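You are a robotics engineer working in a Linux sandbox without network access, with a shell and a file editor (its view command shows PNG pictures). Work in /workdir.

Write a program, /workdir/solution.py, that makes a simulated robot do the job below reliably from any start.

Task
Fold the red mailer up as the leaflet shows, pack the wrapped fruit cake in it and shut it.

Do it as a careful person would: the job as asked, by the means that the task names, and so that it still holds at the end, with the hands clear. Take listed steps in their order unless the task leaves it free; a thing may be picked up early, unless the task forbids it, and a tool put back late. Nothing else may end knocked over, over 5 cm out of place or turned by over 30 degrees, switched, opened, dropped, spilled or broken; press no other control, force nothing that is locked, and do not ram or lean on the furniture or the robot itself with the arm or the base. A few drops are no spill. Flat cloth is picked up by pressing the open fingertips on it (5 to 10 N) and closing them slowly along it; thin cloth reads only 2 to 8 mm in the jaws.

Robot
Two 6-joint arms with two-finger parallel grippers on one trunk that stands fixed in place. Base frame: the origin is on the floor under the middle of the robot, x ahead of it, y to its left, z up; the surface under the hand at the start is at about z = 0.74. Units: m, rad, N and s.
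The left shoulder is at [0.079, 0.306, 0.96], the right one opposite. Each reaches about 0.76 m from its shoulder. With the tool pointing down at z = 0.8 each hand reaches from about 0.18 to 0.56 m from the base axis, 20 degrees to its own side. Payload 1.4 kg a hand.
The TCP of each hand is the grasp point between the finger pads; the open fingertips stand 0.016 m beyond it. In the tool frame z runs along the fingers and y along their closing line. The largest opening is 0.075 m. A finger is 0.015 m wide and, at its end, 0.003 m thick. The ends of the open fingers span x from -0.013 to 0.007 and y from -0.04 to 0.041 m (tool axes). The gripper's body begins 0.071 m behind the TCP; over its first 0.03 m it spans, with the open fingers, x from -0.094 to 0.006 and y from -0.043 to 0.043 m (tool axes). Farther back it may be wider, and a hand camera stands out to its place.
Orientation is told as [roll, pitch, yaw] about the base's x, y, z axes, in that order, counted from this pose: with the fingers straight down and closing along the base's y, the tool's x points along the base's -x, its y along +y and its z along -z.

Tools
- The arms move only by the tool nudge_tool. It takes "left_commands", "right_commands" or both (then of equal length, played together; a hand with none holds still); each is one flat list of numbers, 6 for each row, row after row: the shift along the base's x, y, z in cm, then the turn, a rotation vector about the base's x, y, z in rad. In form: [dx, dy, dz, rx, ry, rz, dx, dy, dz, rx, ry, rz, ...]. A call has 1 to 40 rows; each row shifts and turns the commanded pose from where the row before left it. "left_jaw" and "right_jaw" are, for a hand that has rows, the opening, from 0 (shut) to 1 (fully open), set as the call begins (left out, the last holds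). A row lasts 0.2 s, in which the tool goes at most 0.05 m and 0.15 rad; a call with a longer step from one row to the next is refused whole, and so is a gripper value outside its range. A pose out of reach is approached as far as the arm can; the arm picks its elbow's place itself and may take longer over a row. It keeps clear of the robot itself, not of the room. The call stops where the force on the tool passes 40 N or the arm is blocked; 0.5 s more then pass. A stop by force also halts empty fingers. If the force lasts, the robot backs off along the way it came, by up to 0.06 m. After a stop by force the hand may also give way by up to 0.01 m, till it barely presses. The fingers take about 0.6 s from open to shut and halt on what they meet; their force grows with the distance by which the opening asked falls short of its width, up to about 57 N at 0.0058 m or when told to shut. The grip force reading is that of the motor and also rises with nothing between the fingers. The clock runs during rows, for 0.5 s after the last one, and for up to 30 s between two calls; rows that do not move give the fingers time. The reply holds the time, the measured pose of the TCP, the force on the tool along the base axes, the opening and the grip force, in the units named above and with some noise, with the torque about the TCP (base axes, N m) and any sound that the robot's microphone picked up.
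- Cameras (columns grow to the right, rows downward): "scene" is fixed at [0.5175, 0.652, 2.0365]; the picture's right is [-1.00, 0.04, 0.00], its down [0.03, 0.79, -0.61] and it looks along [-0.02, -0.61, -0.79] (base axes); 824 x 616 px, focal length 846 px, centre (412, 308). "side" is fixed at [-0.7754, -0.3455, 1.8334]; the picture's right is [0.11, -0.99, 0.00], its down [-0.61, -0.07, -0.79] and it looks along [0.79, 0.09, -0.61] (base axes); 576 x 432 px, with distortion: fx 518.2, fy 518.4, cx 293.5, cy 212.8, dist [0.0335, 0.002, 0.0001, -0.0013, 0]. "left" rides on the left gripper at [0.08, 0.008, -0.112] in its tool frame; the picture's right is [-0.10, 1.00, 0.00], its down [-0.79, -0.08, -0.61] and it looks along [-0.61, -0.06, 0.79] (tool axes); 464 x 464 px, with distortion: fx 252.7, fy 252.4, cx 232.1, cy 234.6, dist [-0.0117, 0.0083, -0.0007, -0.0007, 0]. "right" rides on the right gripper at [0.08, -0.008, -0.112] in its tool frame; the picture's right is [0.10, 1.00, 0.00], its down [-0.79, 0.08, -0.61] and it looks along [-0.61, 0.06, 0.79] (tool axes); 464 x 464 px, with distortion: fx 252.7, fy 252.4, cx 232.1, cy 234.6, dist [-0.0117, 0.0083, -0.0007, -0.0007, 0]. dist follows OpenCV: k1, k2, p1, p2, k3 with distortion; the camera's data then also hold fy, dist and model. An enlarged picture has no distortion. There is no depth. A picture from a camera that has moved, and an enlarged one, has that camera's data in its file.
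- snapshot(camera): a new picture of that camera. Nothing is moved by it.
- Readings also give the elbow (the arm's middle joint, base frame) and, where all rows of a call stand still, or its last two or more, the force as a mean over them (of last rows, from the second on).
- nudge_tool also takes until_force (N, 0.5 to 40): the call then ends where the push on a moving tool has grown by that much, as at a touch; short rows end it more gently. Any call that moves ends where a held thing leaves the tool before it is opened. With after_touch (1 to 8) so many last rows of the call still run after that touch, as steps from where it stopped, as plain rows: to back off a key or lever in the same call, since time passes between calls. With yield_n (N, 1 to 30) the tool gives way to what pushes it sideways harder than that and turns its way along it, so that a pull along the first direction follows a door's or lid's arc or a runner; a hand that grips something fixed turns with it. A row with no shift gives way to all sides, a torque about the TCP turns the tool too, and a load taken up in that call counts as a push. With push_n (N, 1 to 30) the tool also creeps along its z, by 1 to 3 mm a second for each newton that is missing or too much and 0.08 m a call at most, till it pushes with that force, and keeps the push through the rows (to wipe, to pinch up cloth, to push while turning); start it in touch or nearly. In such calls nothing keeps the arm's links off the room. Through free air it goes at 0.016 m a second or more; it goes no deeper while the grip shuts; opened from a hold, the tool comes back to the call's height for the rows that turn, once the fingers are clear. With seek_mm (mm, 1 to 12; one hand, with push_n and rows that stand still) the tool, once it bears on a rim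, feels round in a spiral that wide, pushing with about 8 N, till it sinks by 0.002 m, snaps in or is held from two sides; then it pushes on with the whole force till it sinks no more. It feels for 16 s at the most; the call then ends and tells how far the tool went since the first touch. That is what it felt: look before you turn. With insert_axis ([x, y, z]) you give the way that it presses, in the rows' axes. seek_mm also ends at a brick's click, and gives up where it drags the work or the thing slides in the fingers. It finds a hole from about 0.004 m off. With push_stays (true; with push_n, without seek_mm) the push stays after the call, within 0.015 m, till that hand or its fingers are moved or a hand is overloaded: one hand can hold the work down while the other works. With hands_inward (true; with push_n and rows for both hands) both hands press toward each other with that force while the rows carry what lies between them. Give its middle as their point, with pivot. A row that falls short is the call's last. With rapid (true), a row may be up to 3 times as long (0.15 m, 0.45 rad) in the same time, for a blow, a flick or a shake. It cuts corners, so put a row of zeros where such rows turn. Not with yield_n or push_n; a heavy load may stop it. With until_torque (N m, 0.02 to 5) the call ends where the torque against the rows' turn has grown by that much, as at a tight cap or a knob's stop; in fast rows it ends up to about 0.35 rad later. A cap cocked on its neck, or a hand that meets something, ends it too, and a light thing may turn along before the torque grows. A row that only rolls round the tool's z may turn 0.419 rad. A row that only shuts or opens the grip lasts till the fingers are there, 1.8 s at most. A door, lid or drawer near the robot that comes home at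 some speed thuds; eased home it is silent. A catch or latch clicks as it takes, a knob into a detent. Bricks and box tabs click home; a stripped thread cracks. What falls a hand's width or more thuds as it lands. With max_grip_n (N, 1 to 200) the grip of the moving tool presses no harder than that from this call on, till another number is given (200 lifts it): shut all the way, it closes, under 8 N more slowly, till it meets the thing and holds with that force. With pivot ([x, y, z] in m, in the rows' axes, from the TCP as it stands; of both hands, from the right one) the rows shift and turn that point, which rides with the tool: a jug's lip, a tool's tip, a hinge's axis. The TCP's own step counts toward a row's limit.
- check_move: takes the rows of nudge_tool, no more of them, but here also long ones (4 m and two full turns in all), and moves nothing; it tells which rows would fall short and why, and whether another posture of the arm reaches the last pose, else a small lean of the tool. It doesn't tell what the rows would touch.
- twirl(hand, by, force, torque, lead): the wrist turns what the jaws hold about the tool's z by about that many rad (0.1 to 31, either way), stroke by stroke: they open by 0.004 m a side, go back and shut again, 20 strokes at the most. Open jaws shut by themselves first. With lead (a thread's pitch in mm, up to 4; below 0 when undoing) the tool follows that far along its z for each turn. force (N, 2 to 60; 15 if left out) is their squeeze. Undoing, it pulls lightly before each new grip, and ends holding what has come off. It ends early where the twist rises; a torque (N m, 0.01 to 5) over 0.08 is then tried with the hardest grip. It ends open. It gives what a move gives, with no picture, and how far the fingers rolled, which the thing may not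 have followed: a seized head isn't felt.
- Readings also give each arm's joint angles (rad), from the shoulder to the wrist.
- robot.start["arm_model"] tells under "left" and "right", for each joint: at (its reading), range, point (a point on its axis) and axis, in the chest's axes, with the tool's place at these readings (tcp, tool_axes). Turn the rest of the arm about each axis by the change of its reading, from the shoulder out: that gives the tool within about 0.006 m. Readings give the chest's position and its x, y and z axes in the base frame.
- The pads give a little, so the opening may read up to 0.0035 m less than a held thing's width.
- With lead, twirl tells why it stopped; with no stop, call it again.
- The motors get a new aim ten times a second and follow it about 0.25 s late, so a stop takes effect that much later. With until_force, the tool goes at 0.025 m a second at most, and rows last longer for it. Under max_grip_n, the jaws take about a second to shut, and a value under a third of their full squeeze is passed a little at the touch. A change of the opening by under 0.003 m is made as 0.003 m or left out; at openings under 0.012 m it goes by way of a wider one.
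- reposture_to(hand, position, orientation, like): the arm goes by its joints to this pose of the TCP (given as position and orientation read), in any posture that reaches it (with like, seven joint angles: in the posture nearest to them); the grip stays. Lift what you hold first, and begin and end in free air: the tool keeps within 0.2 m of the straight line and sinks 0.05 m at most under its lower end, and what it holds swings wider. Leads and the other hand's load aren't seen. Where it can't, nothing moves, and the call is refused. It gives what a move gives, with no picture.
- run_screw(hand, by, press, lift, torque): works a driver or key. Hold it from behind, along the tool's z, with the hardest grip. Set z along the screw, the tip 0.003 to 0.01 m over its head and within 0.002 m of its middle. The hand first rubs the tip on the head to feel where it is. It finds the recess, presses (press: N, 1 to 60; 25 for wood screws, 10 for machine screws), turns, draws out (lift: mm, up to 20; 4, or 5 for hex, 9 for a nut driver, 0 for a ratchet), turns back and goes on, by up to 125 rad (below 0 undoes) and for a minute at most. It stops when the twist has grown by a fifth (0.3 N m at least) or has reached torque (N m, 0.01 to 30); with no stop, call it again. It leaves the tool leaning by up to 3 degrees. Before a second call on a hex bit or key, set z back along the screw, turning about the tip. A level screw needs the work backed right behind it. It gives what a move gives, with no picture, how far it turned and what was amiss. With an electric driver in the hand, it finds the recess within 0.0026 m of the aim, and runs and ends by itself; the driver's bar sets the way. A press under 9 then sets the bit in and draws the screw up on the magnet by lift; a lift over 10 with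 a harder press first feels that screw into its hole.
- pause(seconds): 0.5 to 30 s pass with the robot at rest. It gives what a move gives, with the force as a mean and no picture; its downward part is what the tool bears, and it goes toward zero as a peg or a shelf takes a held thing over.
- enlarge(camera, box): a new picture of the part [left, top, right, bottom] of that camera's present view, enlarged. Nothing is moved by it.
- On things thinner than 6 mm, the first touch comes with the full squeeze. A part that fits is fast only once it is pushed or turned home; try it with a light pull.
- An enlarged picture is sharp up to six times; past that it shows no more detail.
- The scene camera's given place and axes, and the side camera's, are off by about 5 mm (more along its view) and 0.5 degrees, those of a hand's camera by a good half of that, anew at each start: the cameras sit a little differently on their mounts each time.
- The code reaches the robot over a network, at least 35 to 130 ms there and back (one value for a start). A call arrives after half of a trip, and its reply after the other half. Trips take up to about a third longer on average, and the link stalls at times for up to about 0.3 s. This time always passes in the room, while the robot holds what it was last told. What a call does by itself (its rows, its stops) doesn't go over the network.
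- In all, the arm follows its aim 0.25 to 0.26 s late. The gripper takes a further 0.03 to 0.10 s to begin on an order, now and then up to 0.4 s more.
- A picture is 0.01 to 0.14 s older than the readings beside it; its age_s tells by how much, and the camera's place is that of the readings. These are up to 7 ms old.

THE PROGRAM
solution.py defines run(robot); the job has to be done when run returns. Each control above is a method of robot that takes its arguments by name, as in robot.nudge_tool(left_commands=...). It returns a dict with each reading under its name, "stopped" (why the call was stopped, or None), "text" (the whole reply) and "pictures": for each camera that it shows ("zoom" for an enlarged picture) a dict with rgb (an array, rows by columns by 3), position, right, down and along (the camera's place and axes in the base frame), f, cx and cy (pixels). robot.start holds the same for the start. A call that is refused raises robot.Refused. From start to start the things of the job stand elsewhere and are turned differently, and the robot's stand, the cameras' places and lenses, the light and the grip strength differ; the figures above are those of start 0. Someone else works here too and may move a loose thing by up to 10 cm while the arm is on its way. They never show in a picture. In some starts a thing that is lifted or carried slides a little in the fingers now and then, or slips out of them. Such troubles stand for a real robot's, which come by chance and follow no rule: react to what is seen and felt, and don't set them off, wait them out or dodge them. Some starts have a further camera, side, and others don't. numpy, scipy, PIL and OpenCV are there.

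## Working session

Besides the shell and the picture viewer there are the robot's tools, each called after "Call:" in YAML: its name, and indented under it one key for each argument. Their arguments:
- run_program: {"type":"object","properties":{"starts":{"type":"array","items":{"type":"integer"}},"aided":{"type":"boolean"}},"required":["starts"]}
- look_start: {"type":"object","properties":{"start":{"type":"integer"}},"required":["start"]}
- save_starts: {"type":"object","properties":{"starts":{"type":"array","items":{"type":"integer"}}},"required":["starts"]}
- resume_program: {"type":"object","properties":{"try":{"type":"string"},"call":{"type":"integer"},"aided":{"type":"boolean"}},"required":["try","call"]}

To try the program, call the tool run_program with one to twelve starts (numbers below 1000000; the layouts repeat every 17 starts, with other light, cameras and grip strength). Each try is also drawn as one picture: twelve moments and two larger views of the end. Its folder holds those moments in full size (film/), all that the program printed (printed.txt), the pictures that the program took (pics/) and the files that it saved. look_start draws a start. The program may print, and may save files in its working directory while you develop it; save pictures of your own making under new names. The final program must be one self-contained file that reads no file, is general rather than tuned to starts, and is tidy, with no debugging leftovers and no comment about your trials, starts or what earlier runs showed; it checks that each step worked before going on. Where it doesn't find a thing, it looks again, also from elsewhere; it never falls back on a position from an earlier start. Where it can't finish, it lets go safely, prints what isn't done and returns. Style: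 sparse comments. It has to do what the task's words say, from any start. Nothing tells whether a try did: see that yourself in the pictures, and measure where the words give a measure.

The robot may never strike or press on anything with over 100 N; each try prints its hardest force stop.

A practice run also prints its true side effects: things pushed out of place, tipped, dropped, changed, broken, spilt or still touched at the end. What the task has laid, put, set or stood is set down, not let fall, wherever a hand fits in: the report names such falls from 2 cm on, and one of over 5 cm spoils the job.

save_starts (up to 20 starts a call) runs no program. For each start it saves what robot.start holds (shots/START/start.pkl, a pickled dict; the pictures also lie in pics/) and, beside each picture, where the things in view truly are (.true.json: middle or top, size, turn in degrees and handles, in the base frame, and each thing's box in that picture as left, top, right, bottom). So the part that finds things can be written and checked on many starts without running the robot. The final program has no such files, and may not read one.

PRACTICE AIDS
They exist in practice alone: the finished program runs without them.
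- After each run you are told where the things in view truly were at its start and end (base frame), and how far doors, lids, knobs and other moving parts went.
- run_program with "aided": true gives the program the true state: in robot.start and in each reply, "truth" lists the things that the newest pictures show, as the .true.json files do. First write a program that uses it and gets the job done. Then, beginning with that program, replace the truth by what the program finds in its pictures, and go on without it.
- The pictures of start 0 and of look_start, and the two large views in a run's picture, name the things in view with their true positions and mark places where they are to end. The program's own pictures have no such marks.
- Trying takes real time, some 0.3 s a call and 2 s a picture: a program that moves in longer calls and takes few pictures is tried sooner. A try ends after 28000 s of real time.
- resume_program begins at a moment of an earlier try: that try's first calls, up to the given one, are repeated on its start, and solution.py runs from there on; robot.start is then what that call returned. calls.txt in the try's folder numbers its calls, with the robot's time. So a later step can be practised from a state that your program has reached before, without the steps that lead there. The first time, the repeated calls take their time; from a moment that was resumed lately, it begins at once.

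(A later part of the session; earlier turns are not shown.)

```bash
cd /workdir && cat p3.py f2.py
```

```text
CELL = 4.0
CORNER = np.array([120, -700])
MAP = np.stack(np.meshgrid(np.arange(CORNER[0], 1000, CELL), np.arange(CORNER[1], 700, CELL), TABLE, indexing='ij'), -1)[:, :, 0]


def table_votes(views, pose):
    """For each cell of MAP, how many pictures show the table there and how many show something else."""
    yes, no = np.zeros((2, *MAP.shape[:2]))
    ring = laid(level(spaced(AROUND_BLANK), 0), pose)
    for view in views:
        total = view.rgb.sum(2) + 20
        r, g, b = cv2.split(view.rgb / total[..., None])
        traits = [np.where(view.hidden, np.nan, trait) for trait in ((r - b) / 0.045, (2 * g - r - b) / 0.05, np.log(total) / 1.1)]
        usual = np.array([sample(trait, view.project(ring)) for trait in traits])
        if np.isfinite(usual[0]).sum() < 25:
            continue
        pixels = view.project(MAP)
        odd = np.max([np.abs(sample(trait, pixels) - mean) for trait, mean in zip(traits, np.nanpercentile(usual, 40, 1))], 0)
        yes += odd < 1
        no += odd > 1
    return yes, no


def placed(points, poses):
    """Points (x, y) of a thing at many poses at once."""
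    poses, points = np.atleast_2d(poses), np.array(points, float)
    spots = (poses[:, :1] + 1j * poses[:, 1:2]) + np.exp(1j * np.radians(poses[:, 2:])) * (points[:, 0] + 1j * points[:, 1])
    return np.stack([spots.real, spots.imag], -1)


def grid(*ranges):
    return np.stack(np.meshgrid(*[np.arange(*r, dtype=float) for r in ranges]), -1).reshape(-1, len(ranges))


def area(outlines):
    mask = np.zeros(MAP.shape[:2], np.uint8)
    for outline in outlines:
        cv2.fillPoly(mask, [np.int32((outline - CORNER)[:, ::-1] / CELL + 0.5)], 1)
    return mask > 0


def clearance(mask):
    """A function that tells how far points lie outside the masked cells."""
    field = (ndimage.distance_transform_edt(~mask) - ndimage.distance_transform_edt(mask)) * CELL
    return lambda points: ndimage.map_coordinates(field, np.moveaxis(points - CORNER, -1, 0) / CELL, order=1, mode='nearest')


def short(values, wanted):
    return np.maximum(wanted - values, 0)


OUTLINE = spaced(symmetric([(-124, 105), (-106, 161), (-63, 171), (-56, 238), (56, 238), (63, 171), (177, 150), (218, 150),
                            (244, 95), (299, 85)]), 50)
CAKE_OUTLINE = symmetric([(-75, 28), (0, 28), (75, 28)])
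ELBOW_ROOM = symmetric([(-150, 310), (-80, 365), (0, 385), (90, 385), (160, 350)])
LIFTER_ROOM = np.array([(150, 340), (250, 300), (300, 270), (320, 180)])
LOW_HANDS = spaced(symmetric([(-150, 200), (-50, 325), (20, 325), (40, 265), (160, 280), (160, 200), (120, 140)]), 50)
LOW_LIFTER = np.array([(195, 130), (195, 205), (280, 270), (312, 240), (312, 130), (280, 50)])
PLACES = grid((350, 435, 3), (-159, 110, 3), (-30, 31, 2))


class Room:
    """The table's near edge, the things that stand about, and the best places to work between them."""

    def __init__(self, yes, no, pose, cake):
        known = clearance(area([*placed(OUTLINE, pose), *placed(CAKE_OUTLINE, cake)]))(MAP[..., :2])
        table = ndimage.binary_opening((yes > 0.5 * no) & (known > 6), iterations=2)
        other = (yes <= 0.5 * no) & (no > 0) & (known > 14)
        self.find_edge(table & (MAP[..., 0] > 180), other)
        self.clear = clearance(ndimage.binary_opening(other & (self.depth(MAP[..., :2]) > 10), iterations=3))
        self.home = PLACES[self.work_cost(PLACES).argmin()]
        self.lifter = min(SIDES, key=lambda side: self.lifting_cost(PLACES, side).min() + side * np.tanh((cake[1] - self.home[1]) / 80))
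        self.costs = {'edge': self.edge_cost, 'lift': lambda poses: self.lifting_cost(poses, self.lifter), 'work': self.work_cost}
        self.goals = {stage: PLACES[cost(PLACES).argmin()] for stage, cost in self.costs.items()}

    def find_edge(self, table, other):
        """The line with most of the table's border on it and no table before it."""
        inside, border, found = MAP[table, :2], MAP[table & ndimage.binary_dilation(other), :2], []
        for angle in np.arange(-60, 60, 0.5):
            along = np.sort(inside @ heading(angle)[:2])
            depths = border @ heading(angle)[:2]
            for offset in np.arange(along[0], along[len(along) // 100], 2):
                near = np.abs(depths - offset) < 4
                found.append((near.sum() - np.searchsorted(along, offset - 6) / 3, angle, depths[near].mean() - 2 if near.any() else offset))
        _, self.angle, self.offset = max(found)
        self.edge = LEFT if self.angle < 0 else RIGHT

    def depth(self, points):
        """How far points lie inside the table's edge."""
        return points @ heading(self.angle)[:2] - self.offset

    def crowding(self, points, poses, wanted=25):
        return (short(self.clear(placed(points, poses)), wanted) ** 2).sum(1) / 150

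    def edge_cost(self, poses):
        """A corner of the front wall has to jut over the table's edge."""
        corner = placed([(-124, self.edge * 78)], poses)[:, 0]
        misses = ((self.depth(corner) + 29) / 5, (corner[:, 0] - 298) / 12, (poses[:, 2] - 0.6 * self.angle) / 5, poses[:, 1] / 150)
        return np.square(misses).sum(0) + self.crowding(OUTLINE, poses)

    def strain(self, poses):
        """How awkward it is for the arms to work there, or how badly the table bears the floor."""
        x, y, yaw = poses.T
        jutting = short(self.depth(placed([(-61, self.edge * 108)], poses)[:, 0]), 0)
        return np.square([(x - 392) / 14, yaw / 4, short(-np.abs(y), -45) / 30, y / 100, jutting / 5]).sum(0)

    def lifting_cost(self, poses, side):
        room = [*OUTLINE, *LIFTER_ROOM * (1, side), *LIFTER_ROOM[:2] * (1, self.edge), (0, -self.edge * 290)]
        misses = short(side * poses[:, 1], -40) / 40, short(-poses[:, 0], -392) / 10, (poses[:, 1] - self.home[1]) / 50
        return self.strain(poses) + self.crowding(room, poses) + np.square(misses).sum(0)

    def work_cost(self, poses):
        return self.strain(poses) + self.crowding(ELBOW_ROOM, poses)

    def suits(self, stage, pose):
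        now, best = self.costs[stage](np.array([pose, self.goals[stage]]))
        return now < best + 5

    def route(self, start, goal):
        """Poses from start to goal that keep the card away from the things around."""
        shares = np.linspace(0, 1, int(np.abs((goal - start) * (1, 1, 3)).max() / 25) + 2)[:, None]
        routes = [(start + shares * (goal - start) + np.sin(np.pi * shares) * (*bow, 0), bow) for bow in grid(*[(-60, 61, 15)] * 2)]
        return min(routes, key=lambda way: self.crowding(OUTLINE, way[0]).mean() + way[1] @ way[1] / 1000)[0]

    def needed(self, pose, stages):
        """Clearance from the ground that card and hands sweep on their way through these stages."""
        swept = []
        for stage, goal in stages.items():
            swept += [*placed(LOW_HANDS if stage == 'work' else OUTLINE, self.route(pose, goal))]
            swept += [*placed(LOW_LIFTER * (1, self.lifter), goal)] * (stage == 'lift')
            pose = goal
        return clearance(area(swept))

    def parking(self, cake, needed, shoulders):
        """The hand that is to pack the cake, and a pose for it out of the way that points at its shoulder."""
        spots, later, found = grid((440, 720, 8), (-450, 500, 8)), self.needed(self.home, {'work': self.home}), []
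        for side, shoulder in shoulders.items():
            reach = (spots - shoulder[:2]) @ (1, 1j)
            poses = np.c_[spots, np.degrees(np.angle(reach))]
            now, then, edge = ((short(room(placed(CAKE_OUTLINE, poses)), 32) ** 2).sum(1) / 100 for room in (needed, later, self.depth))
            boom = ((placed([(-165, 0)], poses)[:, 0] - self.home[:2]) * (1, side) - (115, 190)).max(1)
            misses = short(-np.abs(reach), -600) / 22, short(boom, 0) / 12, short(side * (spots[:, 1] - self.home[1]), 60)
            cost = (now + np.minimum(then, 7) + edge + np.square(misses).sum(0) + np.linalg.norm(spots - cake[:2], axis=1) / 100
                    + self.crowding(CAKE_OUTLINE + symmetric([(-150, 40), (0, 70)]), poses, 40)
                    + self.crowding([(20, side * 350), (150, side * 350)], self.home) + short(side * cake[1], -40) / 15)
            found.append((cost.min(), side, poses[cost.argmin()]))
        return min(found)[1:]


def ready(side, wide=False):
    """A pose clear of the mailer at every stage, from which the camera sees it."""
    if wide:
        return at(side, 25, 215, 275), hand(side, 90, 40, 112)
    return at(side, 25, 178, 275), hand(side, 90, 26, 120)


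DRAG_SPOTS = symmetric([(0, 75), (0, 140), (0, 208), (93, 70), (93, 133), (184, 0.1), (184, 70), (195, 120)])


def drag_hold(rig, side, track):
    """Tool axes with which a fingertip can follow a track, or None."""
    ways = (hand(side, 150, lean, 135) for lean in (18, 32))
    return next((R for R in ways if rig.reaches(side, *((point, R) for point in track))), None)


def drag(rig, room, route):
    """Slides the flat card along as much of a route as two fingertips far apart can follow."""
    rig.set_frame(BASE)
    for count in range(len(route), 1, -1):
        tracks = [level(track, CARD) for track in placed(DRAG_SPOTS, route[:count]).swapaxes(0, 1)
                  if room.depth(track).min() > 25 and room.clear(track).min() > 95 and track[:, 0].min() > 285]
        left, right = ([(track, R) for track in tracks if (R := drag_hold(rig, s, track)) is not None] for s in SIDES)
        pairs = [(a, b) for a in left for b in right if (a[0] - b[0])[:, 1].min() > 140]
        if pairs:
            break
    else:
        raise Trouble('the fingers find no hold on the flat mailer')
    holds = dict(zip(SIDES, max(pairs, key=lambda pair: np.linalg.norm(pair[0][0][0] - pair[1][0][0]))))
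    rig.move({s: [(track[0] + 170 * Z, R), (track[0] + 50 * Z, R)] for s, (track, R) in holds.items()}, jaws=0)
    for s, (track, R) in holds.items():
        press(rig, s, track[0], R, 11)
    rig.move({s: [(np.r_[point[:2], rig.aim[s][0][2]], R, 4 * unit(way) - 11 * Z) for point, way in zip(track[1:], np.diff(track, axis=0))]
              for s, (track, R) in holds.items()}, step=15, hold=2, tag='dragged')
    rig.move({s: [(None, None, -8 * Z), (rig.aim[s][0] + 8 * Z, None), (rig.aim[s][0] + 170 * Z, None)] for s in SIDES})
    return route[count - 1]


def moved(point, R, pose, start):
    """A hand's pose in the frame of a thing at its start, once it has gone with the thing to another pose."""
    spin = turn(Z, pose[2] - start[2])
    return np.r_[(pose - start)[:2], 0] @ turn(Z, start[2]) + spin @ point, spin @ R


def carry(rig, route):
    """Slides the mailer along a route by its standing front wall."""
    side = LEFT if route[:, 1].mean() > -10 else RIGHT
    grip, R = take_front(rig, side, 40, 10)
    rig.go(side, *[moved(grip, R, pose, route[0]) for pose in route[1:]], step=15, hold=2, tag='carried')
    let_go(rig, side)
    return route[-1]


CAKE_GRASPS = [(turn(Z, end) @ (along, 0, 20), turn(Z, end) @ turn(X, tilt) @ hand(LEFT, 0, lean, 0))
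               for along, tilt, lean in ((0, 0, 26), (0, 0, 36), (0, 0, 44), (0, 10, 36), (0, -10, 36), (22, 0, 44), (22, 10, 44),
                                         (22, -10, 44), (48, 0, 44)) for end in (0, 180)]
CAKE_WEIGHT = 3.5 * Z


def over(grasp, height):
    point, R = grasp
    return point + height * (Z - R[:, 2] * (0.5, 0.5, 0)), R


def cake_grasp(rig, sides, grasps):
    """The first hand and grasp, in the cake's frame, that are in reach, or None."""
    return next(((side, grasp) for side in sides for grasp in grasps if rig.reaches(side, grasp, over(grasp, 45))), None)


def turn_cake(rig):
    """Swings the nearer end of a cake that lies crosswise at arm's length toward the robot."""
    shoulders = {s: (rig.arms[s].points[0] - rig.origin) @ rig.axes for s in SIDES}
    side = min(SIDES, key=lambda s: np.linalg.norm(shoulders[s]))
    signs = np.r_[np.sign(shoulders[side][:2]), 1]
    azimuth = np.degrees(np.arctan2(*(shoulders[side] + signs * (50, 0, 0))[1::-1]))
    R = hand(LEFT, azimuth, 44, azimuth)
    rig.go(side, *[(signs * point, R) for point in ((100, 40, 110), (100, 8, 50), (98, 6, 18))], jaws=0, hold=1)
    rig.go(side, *[(signs * point, R) for point in ((78, 8, 18), (58, 32, 18), (30, 58, 18))], step=8, hold=1, tag='turned')
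    rig.go(side, *[(signs * point, R) for point in ((42, 72, 22), (50, 90, 110))])


def grip_cake(rig, side, grasp):
    rig.go(side, grasp, step=15, hold=1)
    rig.grip(side, 0, 5, hold=8)
    if not 30 < rig.opening(side) < 66:
        raise Trouble('the cake is not in the fingers')


def leave_cake(rig, side, opening=JAWS):
    rig.grip(side, opening, hold=3)
    rig.go(side, over(rig.aim[side][:2], 90), tag='left cake')


def shift_cake(rig, side, grasp, cake, goal):
    """Carries the gripped cake just over the table, as far toward a goal as the arm can."""
    change = goal - cake
    turns = (change[2] + 90) % 180 - 90 + np.array([0, 180, -180])
    ways = []
    for angle in turns:
        poses = [cake + share * np.r_[change[:2], angle] for share in np.linspace(0, 1, 13)]
        ways.append(list(takewhile(lambda pose: rig.reaches(side, over(moved(*grasp, pose, cake), 12)), poses)) or [cake])
    way = max(ways, key=len)
    path = [moved(*grasp, pose, cake) for pose in way]
    rig.go(side, *[(point + 12 * Z, R, CAKE_WEIGHT) for point, R in path], step=15, carrying=True, tag='shifted')
    rig.go(side, path[-1], step=5, hold=1, carrying=True)
    leave_cake(rig, side)
    return way[-1]


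def lay_cake(rig, side):
    """Carries the gripped cake round the lid, over the side wall and down on the mailer's floor."""
    grip, R, _ = rig.aim[side]
    down = turn(Y, -11) @ hand(side, 90, np.degrees(np.arccos(-R[2, 2])))
    spot, out = np.array([5, 0, CARD + 25.5]), max(side * grip[1], 250)
    way = [(grip + 15 * Z, R), (at(side, max(grip[0] - 60, 100), out, 35), R), (at(side, 40, 245, 35), R), (at(side, -15, 205, 112), down),
           (spot + (-14, 0, 84), down)]
    rig.go(side, *[(*pose, CAKE_WEIGHT) for pose in way], step=22, hold=1, carrying=True, tag='over')
    rig.go(side, (spot + (-3, 0, 20), down, CAKE_WEIGHT), step=15, carrying=True, tag='in')
    rig.go(side, (spot, down), step=6, hold=1, carrying=True, tag='down')
    rig.grip(side, 64, hold=3)
    rig.go(side, (spot + (-16, 0, 110), down), tag='out')
```

```bash
cd /workdir && wc runs/068_start2/printed.txt && sed -n 40,230p runs/068_start2/printed.txt | cut -c1-260; ls runs/068_start2 runs/068_start2/film
```

```text
  238  2853 14299 runs/068_start2/printed.txt
   cake ('[650 278 -6]', (1, 114, 159), '[2.1 -2.2 -4.0]')
> lift_back_wall -1 #122 t214
   tilt l[-65 53 46] e[0 4 -2] F[1 -1 0] w2.2 box[-2 3 0]/7 fr=80
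   under r[283 -70 15] e[3 -2 -1] F[-4 -1 1] w0.0 box[-2 11 3]/7
   lowered l[-68 50 26] e[-3 5 0] F[-1 4 2] w2.2 box[-1 7 4]/3 fr=85
   pinned l[-68 44 1] e[-4 -1 -1] F[-1 -2 24] w61.4 box[-2 9 5]/0 fr=83
   TROUBLE arc an arm fell short of its aim r[44 -56 198] e[0 0 0] F[-1 -1 -1] w0.0 <right hand out of reach, approached as far as the arm can: row 18 (row 18: the arm would meet the other arm; short by 0.009 m and 0.087 rad)>
Trying again: an arm fell short of its aim
look #138 bad 0.000 [390 46 4] err [0.1 -0.9 -0.7] fr=88(83) ba=2(0) li=-3(0)
   cake ('[649 278 -2]', (1, 109, 157), '[0.4 -2.1 -0.6]')
> lift_back_wall -1 #138 t248
   tilt l[-66 51 49] e[-2 1 0] F[1 -1 0] w2.2 box[-3 3 1]/7 fr=80
   under r[283 -72 18] e[3 -4 2] F[-3 -2 1] w0.0 box[-3 10 3]/7
   lowered l[-69 49 27] e[-5 4 1] F[-2 2 1] w2.2 box[-4 8 3]/3 fr=86
   pinned l[-69 41 1] e[-5 -4 -1] F[-1 -1 22] w61.9 box[-3 9 4]/0 fr=83
   TROUBLE arc an arm fell short of its aim r[40 -54 197] e[0 0 0] F[-2 -1 0] w0.0 <right hand out of reach, approached as far as the arm can: row 18 (row 18: the arm would meet the other arm; short by 0.005 m and 0.052 rad)>
Trying again: an arm fell short of its aim
look #154 bad 0.000 [386 55 7] err [-0.5 0.3 -0.4] fr=89(83) ba=2(0) li=-4(0)
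   cake ('[647 278 -11]', (1, 116, 172), '[-1.1 -1.7 -9.6]')
> lift_back_wall -1 #154 t281
   tilt l[-64 49 47] e[0 0 -1] F[0 -1 0] w2.2 box[-1 4 0]/7 fr=80
   under r[285 -68 22] e[5 0 6] F[-3 -2 2] w0.0 box[-3 11 2]/6
   lowered l[-66 47 27] e[-1 2 1] F[0 3 2] w2.2 box[1 8 2]/5 fr=87
   pinned l[-68 42 1] e[-4 -3 -1] F[-1 -1 21] w61.4 box[1 9 3]/0 fr=83 ba=5 li=4
   TROUBLE arc an arm fell short of its aim r[33 -54 199] e[0 0 0] F[2 1 1] w0.0 box[5 12 6]/0 ba=1 li=-1 <right hand out of reach, approached as far as the arm can: row 19 (row 19: the arm would meet the other arm; short by 0.008 m and 0.087 rad)>
Trying again: an arm fell short of its aim
look #170 bad 0.000 [389 68 13] err [-0.6 0.2 0.1] fr=88(82) ba=3(1) li=-5(-1)
   cake ('[652 281 -3]', (1, 113, 156), '[1.6 -0.5 -1.7]')
> park_cake #170 t315
   cake ('[652 278 -3]', (1, 91, 120), '[1.5 -2.7 -1.0]')
   shifted l[18 0 33] e[-2 0 1] F[-2 0 -3] w55.0 cake[16 3 1]/0
   left cake l[-8 -1 110] e[-1 -1 0] F[2 -1 0] w75.0 cake[12 2 1]/0
look #182 bad 0.000 [389 66 13] err [-0.8 -1.3 -0.0] fr=89(82)
   cake ('[665 279 -2]', (1, 91, 155), '[0.9 -1.0 -0.3]')
> slide #182 t337
   carried l[-57 26 27] e[0 0 1] F[-1 1 0] w2.2 box[-3 -26 -12]/1
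   let go l[-64 43 99] e[-1 2 0] F[0 -1 -1] w28.3
look #192 bad 0.000 [393 40 1] err [1.2 -0.8 -0.5] fr=87(81)
   cake ('[668 276 -4]', (1, 98, 150), '[3.4 -3.7 -1.9]')
> lift_back_wall -1 #192 t351
   tilt l[-67 50 49] e[-1 1 0] F[0 0 0] w2.2 box[-3 4 0]/7 fr=78 Lo=2 ba=2
   under r[282 -72 16] e[2 -4 0] F[-4 -1 1] w0.0 box[-4 11 2]/7
   lowered l[-69 49 27] e[-4 4 2] F[-1 3 0] w2.2 box[-3 10 2]/1 fr=82 ba=4 li=1
   pinned l[-71 43 1] e[-7 -2 -1] F[0 -1 22] w61.8 Lo=0
   TROUBLE arc an arm fell short of its aim r[49 -60 197] e[0 0 0] F[0 -3 0] w0.0 box[2 16 7]/0 ba=95 li=8 <right hand out of reach, approached as far as the arm can: row 18 (row 18: the arm would meet the other arm; short by 0.006 m and 0.07 rad)>
Trying again: an arm fell short of its aim
look #208 bad 0.000 [395 57 8] err [0.1 1.0 -0.5] ba=40(40) li=1(0)
   cake None
> crease_back_wall 1 150 #208 t384
   press r[-2 -209 -2] e[-2 -4 -3] F[3 1 20] w0.0 ba=40 li=0
   under l[252 58 105] e[0 3 2] F[-2 4 1] w0.0 box[0 -1 1]/4 Ro=2
   arc l[-48 54 140] e[-9 -1 1] F[-1 1 1] w0.0 box[0 -1 1]/0 Ro=0 ba=125 li=7
   slid l[26 54 48] e[-12 -1 0] F[-2 0 3] w0.0 ba=131 li=2
   pressed l[16 53 37] e[-3 -2 6] F[1 1 20] w0.0 Rbe=-9 ba=142 Lbe=-8
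   off l[116 52 195] e[-2 -3 0] F[-1 0 -1] w0.0 box[-4 0 1]/0 Rbe=-13 ba=88 Lbe=-13
look #223 bad 0.000 [393 55 8] err [2.2 -0.4 0.3] ba=81(88) li=13(2) Lbe=-1(-13) Rbe=0(-13)
   cake ('[665 275 -14]', (1, 110, 183), '[0.3 -4.5 -12.3]')
> fold_ears -1 1 #223 t432
   press l[-18 63 2] e[-8 1 -2] F[-3 2 13] w0.0
   at ear r[97 -140 31] e[-2 1 3] F[0 0 1] w0.0
   ear r[59 -94 38] e[19 -17 3] F[1 -10 2] w0.0 box[-5 11 -2]/0 Ro=-2 Rbe=47 ba=94 li=-1
   off r[3 -176 79] e[1 0 3] F[1 -1 -1] w0.0 box[-16 8 -8]/0 Ro=0 Rbe=25 ba=87
   at ear r[-100 -140 38] e[-1 1 4] F[0 0 1] w0.0
   ear r[-51 -74 40] e[-8 3 1] F[-1 -1 0] w0.0
   off r[-44 -136 113] e[0 0 0] F[-1 -1 -2] w0.0
look #238 bad 0.000 [379 60 0] err [1.6 0.6 0.2] fr=87(81) ba=86(87) Rfe=0(-2) Rbe=3(25)
   cake ('[669 277 -3]', (1, 98, 155), '[4.1 -2.8 -1.0]')
> fold_ears -1 1 #238 t479
   press l[-19 62 2] e[-9 0 -2] F[-1 1 16] w0.0
   at ear r[90 -142 31] e[1 -1 4] F[0 -1 1] w0.0
   ear r[43 -76 38] e[2 0 3] F[-1 0 1] w0.0 Rbe=139 ba=70
   off r[4 -175 81] e[1 1 3] F[1 1 0] w0.0 Rbe=81
   at ear r[-100 -140 37] e[0 1 3] F[0 1 0] w0.0
   ear r[-49 -76 40] e[-5 0 1] F[1 -2 0] w0.0 box[-1 -1 0]/0 Rfe=149 fr=73
   off r[-45 -135 113] e[-1 0 0] F[1 0 0] w0.0 Rfe=88
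look #253 bad 0.000 [380 59 0] err [1.4 -0.7 0.2] fr=78(72) ba=68(70) Rfe=93(88) Rbe=85(81)
   cake None
> fold_ears 1 1 #253 t526
   press r[-2 -211 -2] e[-2 -6 -3] F[1 1 16] w0.0
   at ear l[106 139 25] e[-1 -2 2] F[1 1 -1] w0.0
   ear l[69 89 43] e[16 13 4] F[0 10 3] w0.0 box[-2 -12 -1]/0 ba=92 Lbe=58
   off l[13 175 84] e[-2 -1 -1] F[1 0 -1] w0.0 box[-19 -13 3]/0 Lbe=32
   at ear l[-120 138 33] e[-15 -3 1] F[-5 1 6] w0.0 box[-18 -14 3]/2 Lfe=-6 Ro=-8 Rr=3 fr=59 Ri=4 Lo=2
   ear l[-55 75 40] e[-5 -1 0] F[2 1 0] w0.0 box[-4 -15 0]/0 Lfe=134 Ro=0 Rr=0 fr=68 Ri=0 ba=87
   off l[-51 136 115] e[-1 1 -2] F[0 0 -2] w0.0 Lfe=79
look #268 bad 0.000 [377 47 0] err [1.9 0.5 -0.5] fr=74(69) ba=88(87) Lfe=83(79) Lbe=85(32)
   cake ('[666 279 -8]', (1, 100, 155), '[2.1 -0.9 -5.8]')
> fold_ears 1 1 #268 t574
   press r[-2 -210 -2] e[-2 -5 -3] F[1 0 16] w0.0 box[-2 -1 0]/0 Lo=0
   at ear l[87 139 30] e[-1 -2 3] F[0 0 1] w0.0
   ear l[41 75 36] e[1 -1 2] F[0 1 -1] w0.0 ba=75 Lbe=137
   off l[-2 172 75] e[-4 -4 -1] F[0 0 0] w0.0 Lbe=80
look #279 bad 0.000 [377 46 0] err [1.6 -0.7 -0.4] fr=73(69) ba=76(75) Lfe=81(79) Lbe=85(80)
   cake None
> square_walls 1 0 #279 t606
   press r[-2 -211 -2] e[-2 -6 -2] F[1 0 18] w0.0
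   squared l[-64 79 44] e[2 -1 -1] F[-1 0 -1] w0.0 fr=92
   behind l[154 52 183] e[-1 -3 -1] F[0 0 0] w0.0 fr=83 ba=76
   squared l[41 54 193] e[1 -1 -1] F[1 0 0] w0.0 ba=92 li=10 fl=2
   off l[139 189 189] e[-1 -1 0] F[-2 0 -1] w0.0 ba=88 li=2
look #293 bad 0.000 [377 48 0] err [1.5 0.7 -0.5] fr=88(83) ba=90(88)
   cake ('[666 278 -3]', (1, 108, 161), '[1.5 -1.6 -1.3]')
> crease_side 1 #293 t640
   upright l[-63 66 25] e[-1 -2 0] F[-1 0 4] w1.9 fr=90
   rolled l[-62 112 48] e[0 -1 0] F[0 0 4] w1.9 box[0 60 0]/63 Lfe=88 Lo=63 ba=84 Lbe=85
   back l[-62 67 27] e[0 -1 1] F[-1 1 1] w2.1 box[-1 -1 0]/0 Lfe=84 Lo=31 Lbe=80
   let go l[-64 52 97] e[-3 -1 -2] F[0 0 -2] w28.0 Lfe=79 fr=83
look #306 bad 0.000 [378 48 -1] err [1.5 1.9 -0.9] Lo=33(31)
   cake None
> roll_side 1 #306 t671
   press r[-17 -66 1] e[-7 -4 -3] F[-1 -1 12] w0.0
   outside l[-9 257 23] e[-1 -2 1] F[-1 -1 1] w48.0
   roll l[-9 94 51] e[-1 1 -1] F[1 -1 3] w48.2 Lfe=92 fr=80 Lo=90 Lr=55 ba=82 Li=65 Lbe=90
   close l[-8 86 38] e[0 -3 3] F[0 1 3] w44.3 Lr=62 Li=69
   close l[-7 91 22] e[1 -1 0] F[-1 1 2] w34.9 Lr=60 Li=91
   close l[-6 94 17] e[2 -2 0] F[0 0 3] w29.4 Lfe=89 Lr=58 Li=100
   squeeze l[-9 102 18] e[-1 -2 -1] F[1 -1 -1] w8.5 box[-6 -3 0]/1 fr=82 Lr=60 Li=120
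   ease l[-9 102 18] e[-1 -3 -1] F[0 -1 0] w8.5
   slide l[-10 103 15] e[-2 -2 4] F[-6 1 26] w8.5
   up l[-11 102 87] e[-3 -3 -3] F[2 -1 -1] w24.3 box[-7 14 -1]/14 Ro=8 Rr=3 Ri=3 Lr=46 Li=110
   click l[-16 112 59] e[-13 9 -8] F[1 0 0] w8.3 box[-9 11 1]/4 Ro=1 Rr=1 Ri=1 Lr=61 Li=119
   off l[-46 162 163] e[-1 12 -7] F[8 -8 -17] w19.4 box[-31 90 6]/26 Ro=5 Rfe=81 Rr=4 Ri=4 Rbe=75 Lr=35 Li=126
look #326 bad 0.729 [371 21 -6] err [61.9 -191.9 80.9] fr=85(83) ba=95(82) Lfe=81(90) Lbe=82(90) Lo=59(90) Lr=75(59) Li=93(120) Rfe=89(70) Rbe=81(66)
   (true pose used)
   cake ('[666 276 -3]', (1, 81, 141), '[1.6 -4.1 -1.2]')
> park_cake #326 t710
   cake ('[666 279 -2]', (1, 85, 121), '[2.0 -1.1 -0.4]')
   shifted l[-10 -182 33] e[-3 -2 1] F[-3 0 -3] w55.0 box[-339 -16 -60]/73 cake[-11 -179 11]/1 Lfe=81 Ro=1 Rfe=71 Rr=1 Ri=1 Rbe=66 Lo=51 Lr=32 ba=78 Li=72 Rw=-41 Lbe=80
   left cake l[-32 -187 109] e[1 -1 -1] F[2 -1 0] w75.0
look #338 bad 0.377 [302 203 -90] err [-26.3 -73.6 -28.4] Lfe=90(81) Lbe=90(80) Lo=90(51) Lr=59(32) Li=120(72) Rw=0(-41)
   (true pose used)
   cake ('[648 99 8]', (2, 378, 413), '[-0.2 -2.0 -1.6]')
> slide #338 t735
   TROUBLE None the left hand cannot reach [-69.  40. 136.] l[55 76 274] e[2 -5 -1] F[0 1 0] w75.0
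Trying again: the left hand cannot reach [-69.  40. 136.]
look #342 bad 0.305 [326 281 -73] err [-2.6 4.7 -10.8]
   (true pose used)
   cake ('[648 100 8]', (2, 354, 421), '[-0.1 -1.2 -0.9]')
> slide #342 t739
   TROUBLE None the left hand cannot reach [-69.  40. 136.] l[52 82 275] e[-1 1 0] F[0 0 0] w75.0
Trying again: the left hand cannot reach [-69.  40. 136.]
look #346 bad 0.311 [325 280 -72] err [-2.8 3.2 -10.2]
   (true pose used)
   cake ('[646 100 8]', (2, 359, 415), '[-1.6 -1.4 -0.9]')
> slide #346 t743
   TROUBLE None the left hand cannot reach [-69.  40. 136.] l[53 81 276] e[0 1 1] F[0 -1 0] w75.0
Trying again: the left hand cannot reach [-69.  40. 136.]
look #350 bad 0.291 [325 279 -73] err [-2.9 2.3 -10.7]
   (true pose used)
   cake ('[646 99 8]', (2, 341, 425), '[-2.3 -2.3 -1.0]')
> slide #350 t746
   TROUBLE None the left hand cannot reach [-69.  40. 136.] l[54 81 276] e[0 0 1] F[0 0 0] w75.0
Trying again: the left hand cannot reach [-69.  40. 136.]
look #354 bad 0.293 [326 280 -72] err [-2.8 3.7 -10.4]
   (true pose used)
   cake ('[646 101 8]', (2, 338, 419), '[-1.4 -0.3 -0.8]')
> slide #354 t750
   TROUBLE None the left hand cannot reach [-69.  40. 136.] l[53 82 274] e[0 1 -1] F[0 0 0] w75.0
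Trying again: the left hand cannot reach [-69.  40. 136.]
look #358 bad 0.309 [326 279 -72] err [-2.5 2.3 -10.4]
   (true pose used)
   cake ('[646 99 9]', (2, 325, 411), '[-1.6 -1.6 -0.6]')
> slide #358 t754
   TROUBLE None the left hand cannot reach [-69.  40. 136.] l[53 81 274] e[0 1 -1] F[0 -1 0] w75.0
Trying again: the left hand cannot reach [-69.  40. 136.]
look #362 bad 0.303 [326 279 -73] err [-2.8 2.8 -10.7]
   (true pose used)
   cake ('[645 99 8]', (2, 298, 406), '[-2.5 -1.6 -0.8]')
> slide #362 t758
   TROUBLE None the left hand cannot reach [-69.  40. 136.] l[54 81 276] e[1 1 1] F[0 0 0] w75.0
Trying again: the left hand cannot reach [-69.  40. 136.]
look #366 bad 0.301 [326 278 -72] err [-2.8 1.6 -9.9]
   (true pose used)
   cake ('[646 99 8]', (2, 287, 394), '[-2.1 -1.6 -0.7]')
> slide #366 t762
   TROUBLE None the left hand cannot reach [-69.  40. 136.] l[53 81 274] e[0 0 -1] F[0 1 0] w75.0
Trying again: the left hand cannot reach [-69.  40. 136.]
look #370 bad 0.301 [325 278 -72] err [-3.8 1.7 -10.5] li=6(1)
   (true pose used)
   cake ('[647 99 8]', (2, 362, 417), '[-1.3 -2.4 -1.1]')
> slide #370 t766
   TROUBLE None the left hand cannot reach [-69.  40. 136.] l[53 80 275] e[0 0 0] F[0 1 1] w75.0 box[0 0 0]/73
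Trying again: the left hand cannot reach [-69.  40. 136.]
look #374 bad 0.307 [326 277 -72] err [-3.7 0.7 -10.1]
   (true pose used)
   cake ('[647 99 8]', (2, 368, 420), '[-1.3 -2.4 -1.0]')
> slide #374 t770
   TROUBLE None the left hand cannot reach [-69.  40. 136.] l[53 79 275] e[0 -1 0] F[1 1 0] w75.0
Trying again: the left hand cannot reach [-69.  40. 136.]
look #378 bad 0.309 [326 279 -72] err [-3.8 2.1 -10.6]
   (true pose used)
runs/068_start2:
calls.txt
film
film.png
log.pkl
pics
printed.txt
solution.py

runs/068_start2/film:
00_0s.png
01_36s.png
02_65s.png
03_100s.png
04_128s.png
05_192s.png
06_240s.png
07_341s.png
08_425s.png
09_596s.png
10_700s.png
11_778s.png
```

```bash
cd /workdir; ls runs | tail -30
```

```text
042_start2
043_start2
044_start2
045_start2
046_start2
047_start2
048_start2
049_start2
050_start2
051_start2
052_start2
053_start2
054_start2
055_start2
056_start2
057_start2
058_start2
059_start2
060_start2
061_start2
062_start2
063_start2
064_start2
065_start13
065_start2
065_start5
066_start10
066_start14
067_start2
068_start2
```

```bash
cd /workdir && ls old/phys; for d in runs/064*; do echo $d; cut -c1-230 $d/printed.txt | head -150; done
```

```text
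dev.py
k1.py
s1.py
s2.py
s3.py
s4.py
s5.py
s6.py
s7.py
runs/064_start2
press r[-3 -113 60] e[-3 -8 -5] F[-1 -4 24] w0.0/40 box[0 0 1] -0/0 Lr=81 Li=99 Lo=90 Lw=88 fr=91 Rw=92 Rr=82 Ro=90 Rfe=90 Ri=97 Rbe=90 ba=89
over flap l[43 68 246] e[0 0 -1] F[-2 1 -2] w64.3/0
gripped l[52 54 205] e[-4 -1 -2] F[0 0 2] w2.2/32 box[1 0 1] -0/0 li=3 fl=15
creased l[109 55 167] e[1 0 1] F[-4 2 2] w2.2/33 li=-28 ba=84 fl=112
relaxed l[40 55 193] e[-1 0 -3] F[0 1 0] w2.2/32 box[2 0 2] -0/0 li=-2 ba=91 fl=61
let go l[-5 71 223] e[0 -1 1] F[1 -1 0] w49.9/0 box[2 0 1] -0/0
behind l[91 -18 163] e[1 -3 0] F[0 0 1] w0.0/43
lid l[18 -18 155] e[2 -3 0] F[5 -1 0] w0.0/43 li=26
lid l[-24 -17 116] e[1 -2 -1] F[1 -1 1] w0.0/43 li=58
lid l[-37 -16 80] e[2 -1 1] F[0 1 2] w0.0/43 li=81
eased l[9 -16 152] e[1 -1 1] F[-1 1 0] w0.0/43 li=50
on flap l[-59 -16 137] e[1 -1 1] F[0 0 0] w0.0/43
(60, 70) 57 70 [31.9 -16.1 0.7] [3 -1 0] [1.7 0.0 -1.3]
(64, 80) 61 78 [31.5 -14.9 0.6] [3 0 1] [3.3 0.0 -1.7]
(61, 90) 60 88 [30.6 -14.1 1.1] [4 1 0] [4.9 0.0 -2.1]
(57, 100) 56 98 [30.6 -14.2 1.3] [5 1 1] [6.4 0.0 -2.8]
(57, 108) 57 108 [30.5 -14.2 1.1] [7 1 1] [7.7 0.0 -3.1]
(64, 108) 63 111 [30.9 -13.9 0.5] [8 1 3] [7.9 0.0 -2.6]
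(72, 105) 71 110 [30.1 -14.7 0.6] [9 0 5] [7.7 0.0 -1.9]
eased l[-73 -18 76] e[3 -3 0] F[1 1 0] w0.0/43 r[-3 -112 59] e[-3 -7 -6] F[0 -7 26] w0.0/40 box[2 1 1] -0/0 li=73 ba=89 fl=101
off l[-73 -1 134] e[2 -1 -1] F[0 -1 -2] w0.0/43
down l[-45 -1 73] e[0 -1 -1] F[0 0 2] w0.0/43 li=87 fl=92
shut l[-51 1 64] e[-3 1 -5] F[1 -1 2] w0.0/43 li=90 fl=90
eased l[-47 -2 86] e[1 -2 -1] F[1 0 -2] w0.0/43 ba=91
up l[-68 60 159] e[2 0 -1] F[-1 0 -2] w0.0/43
end
```

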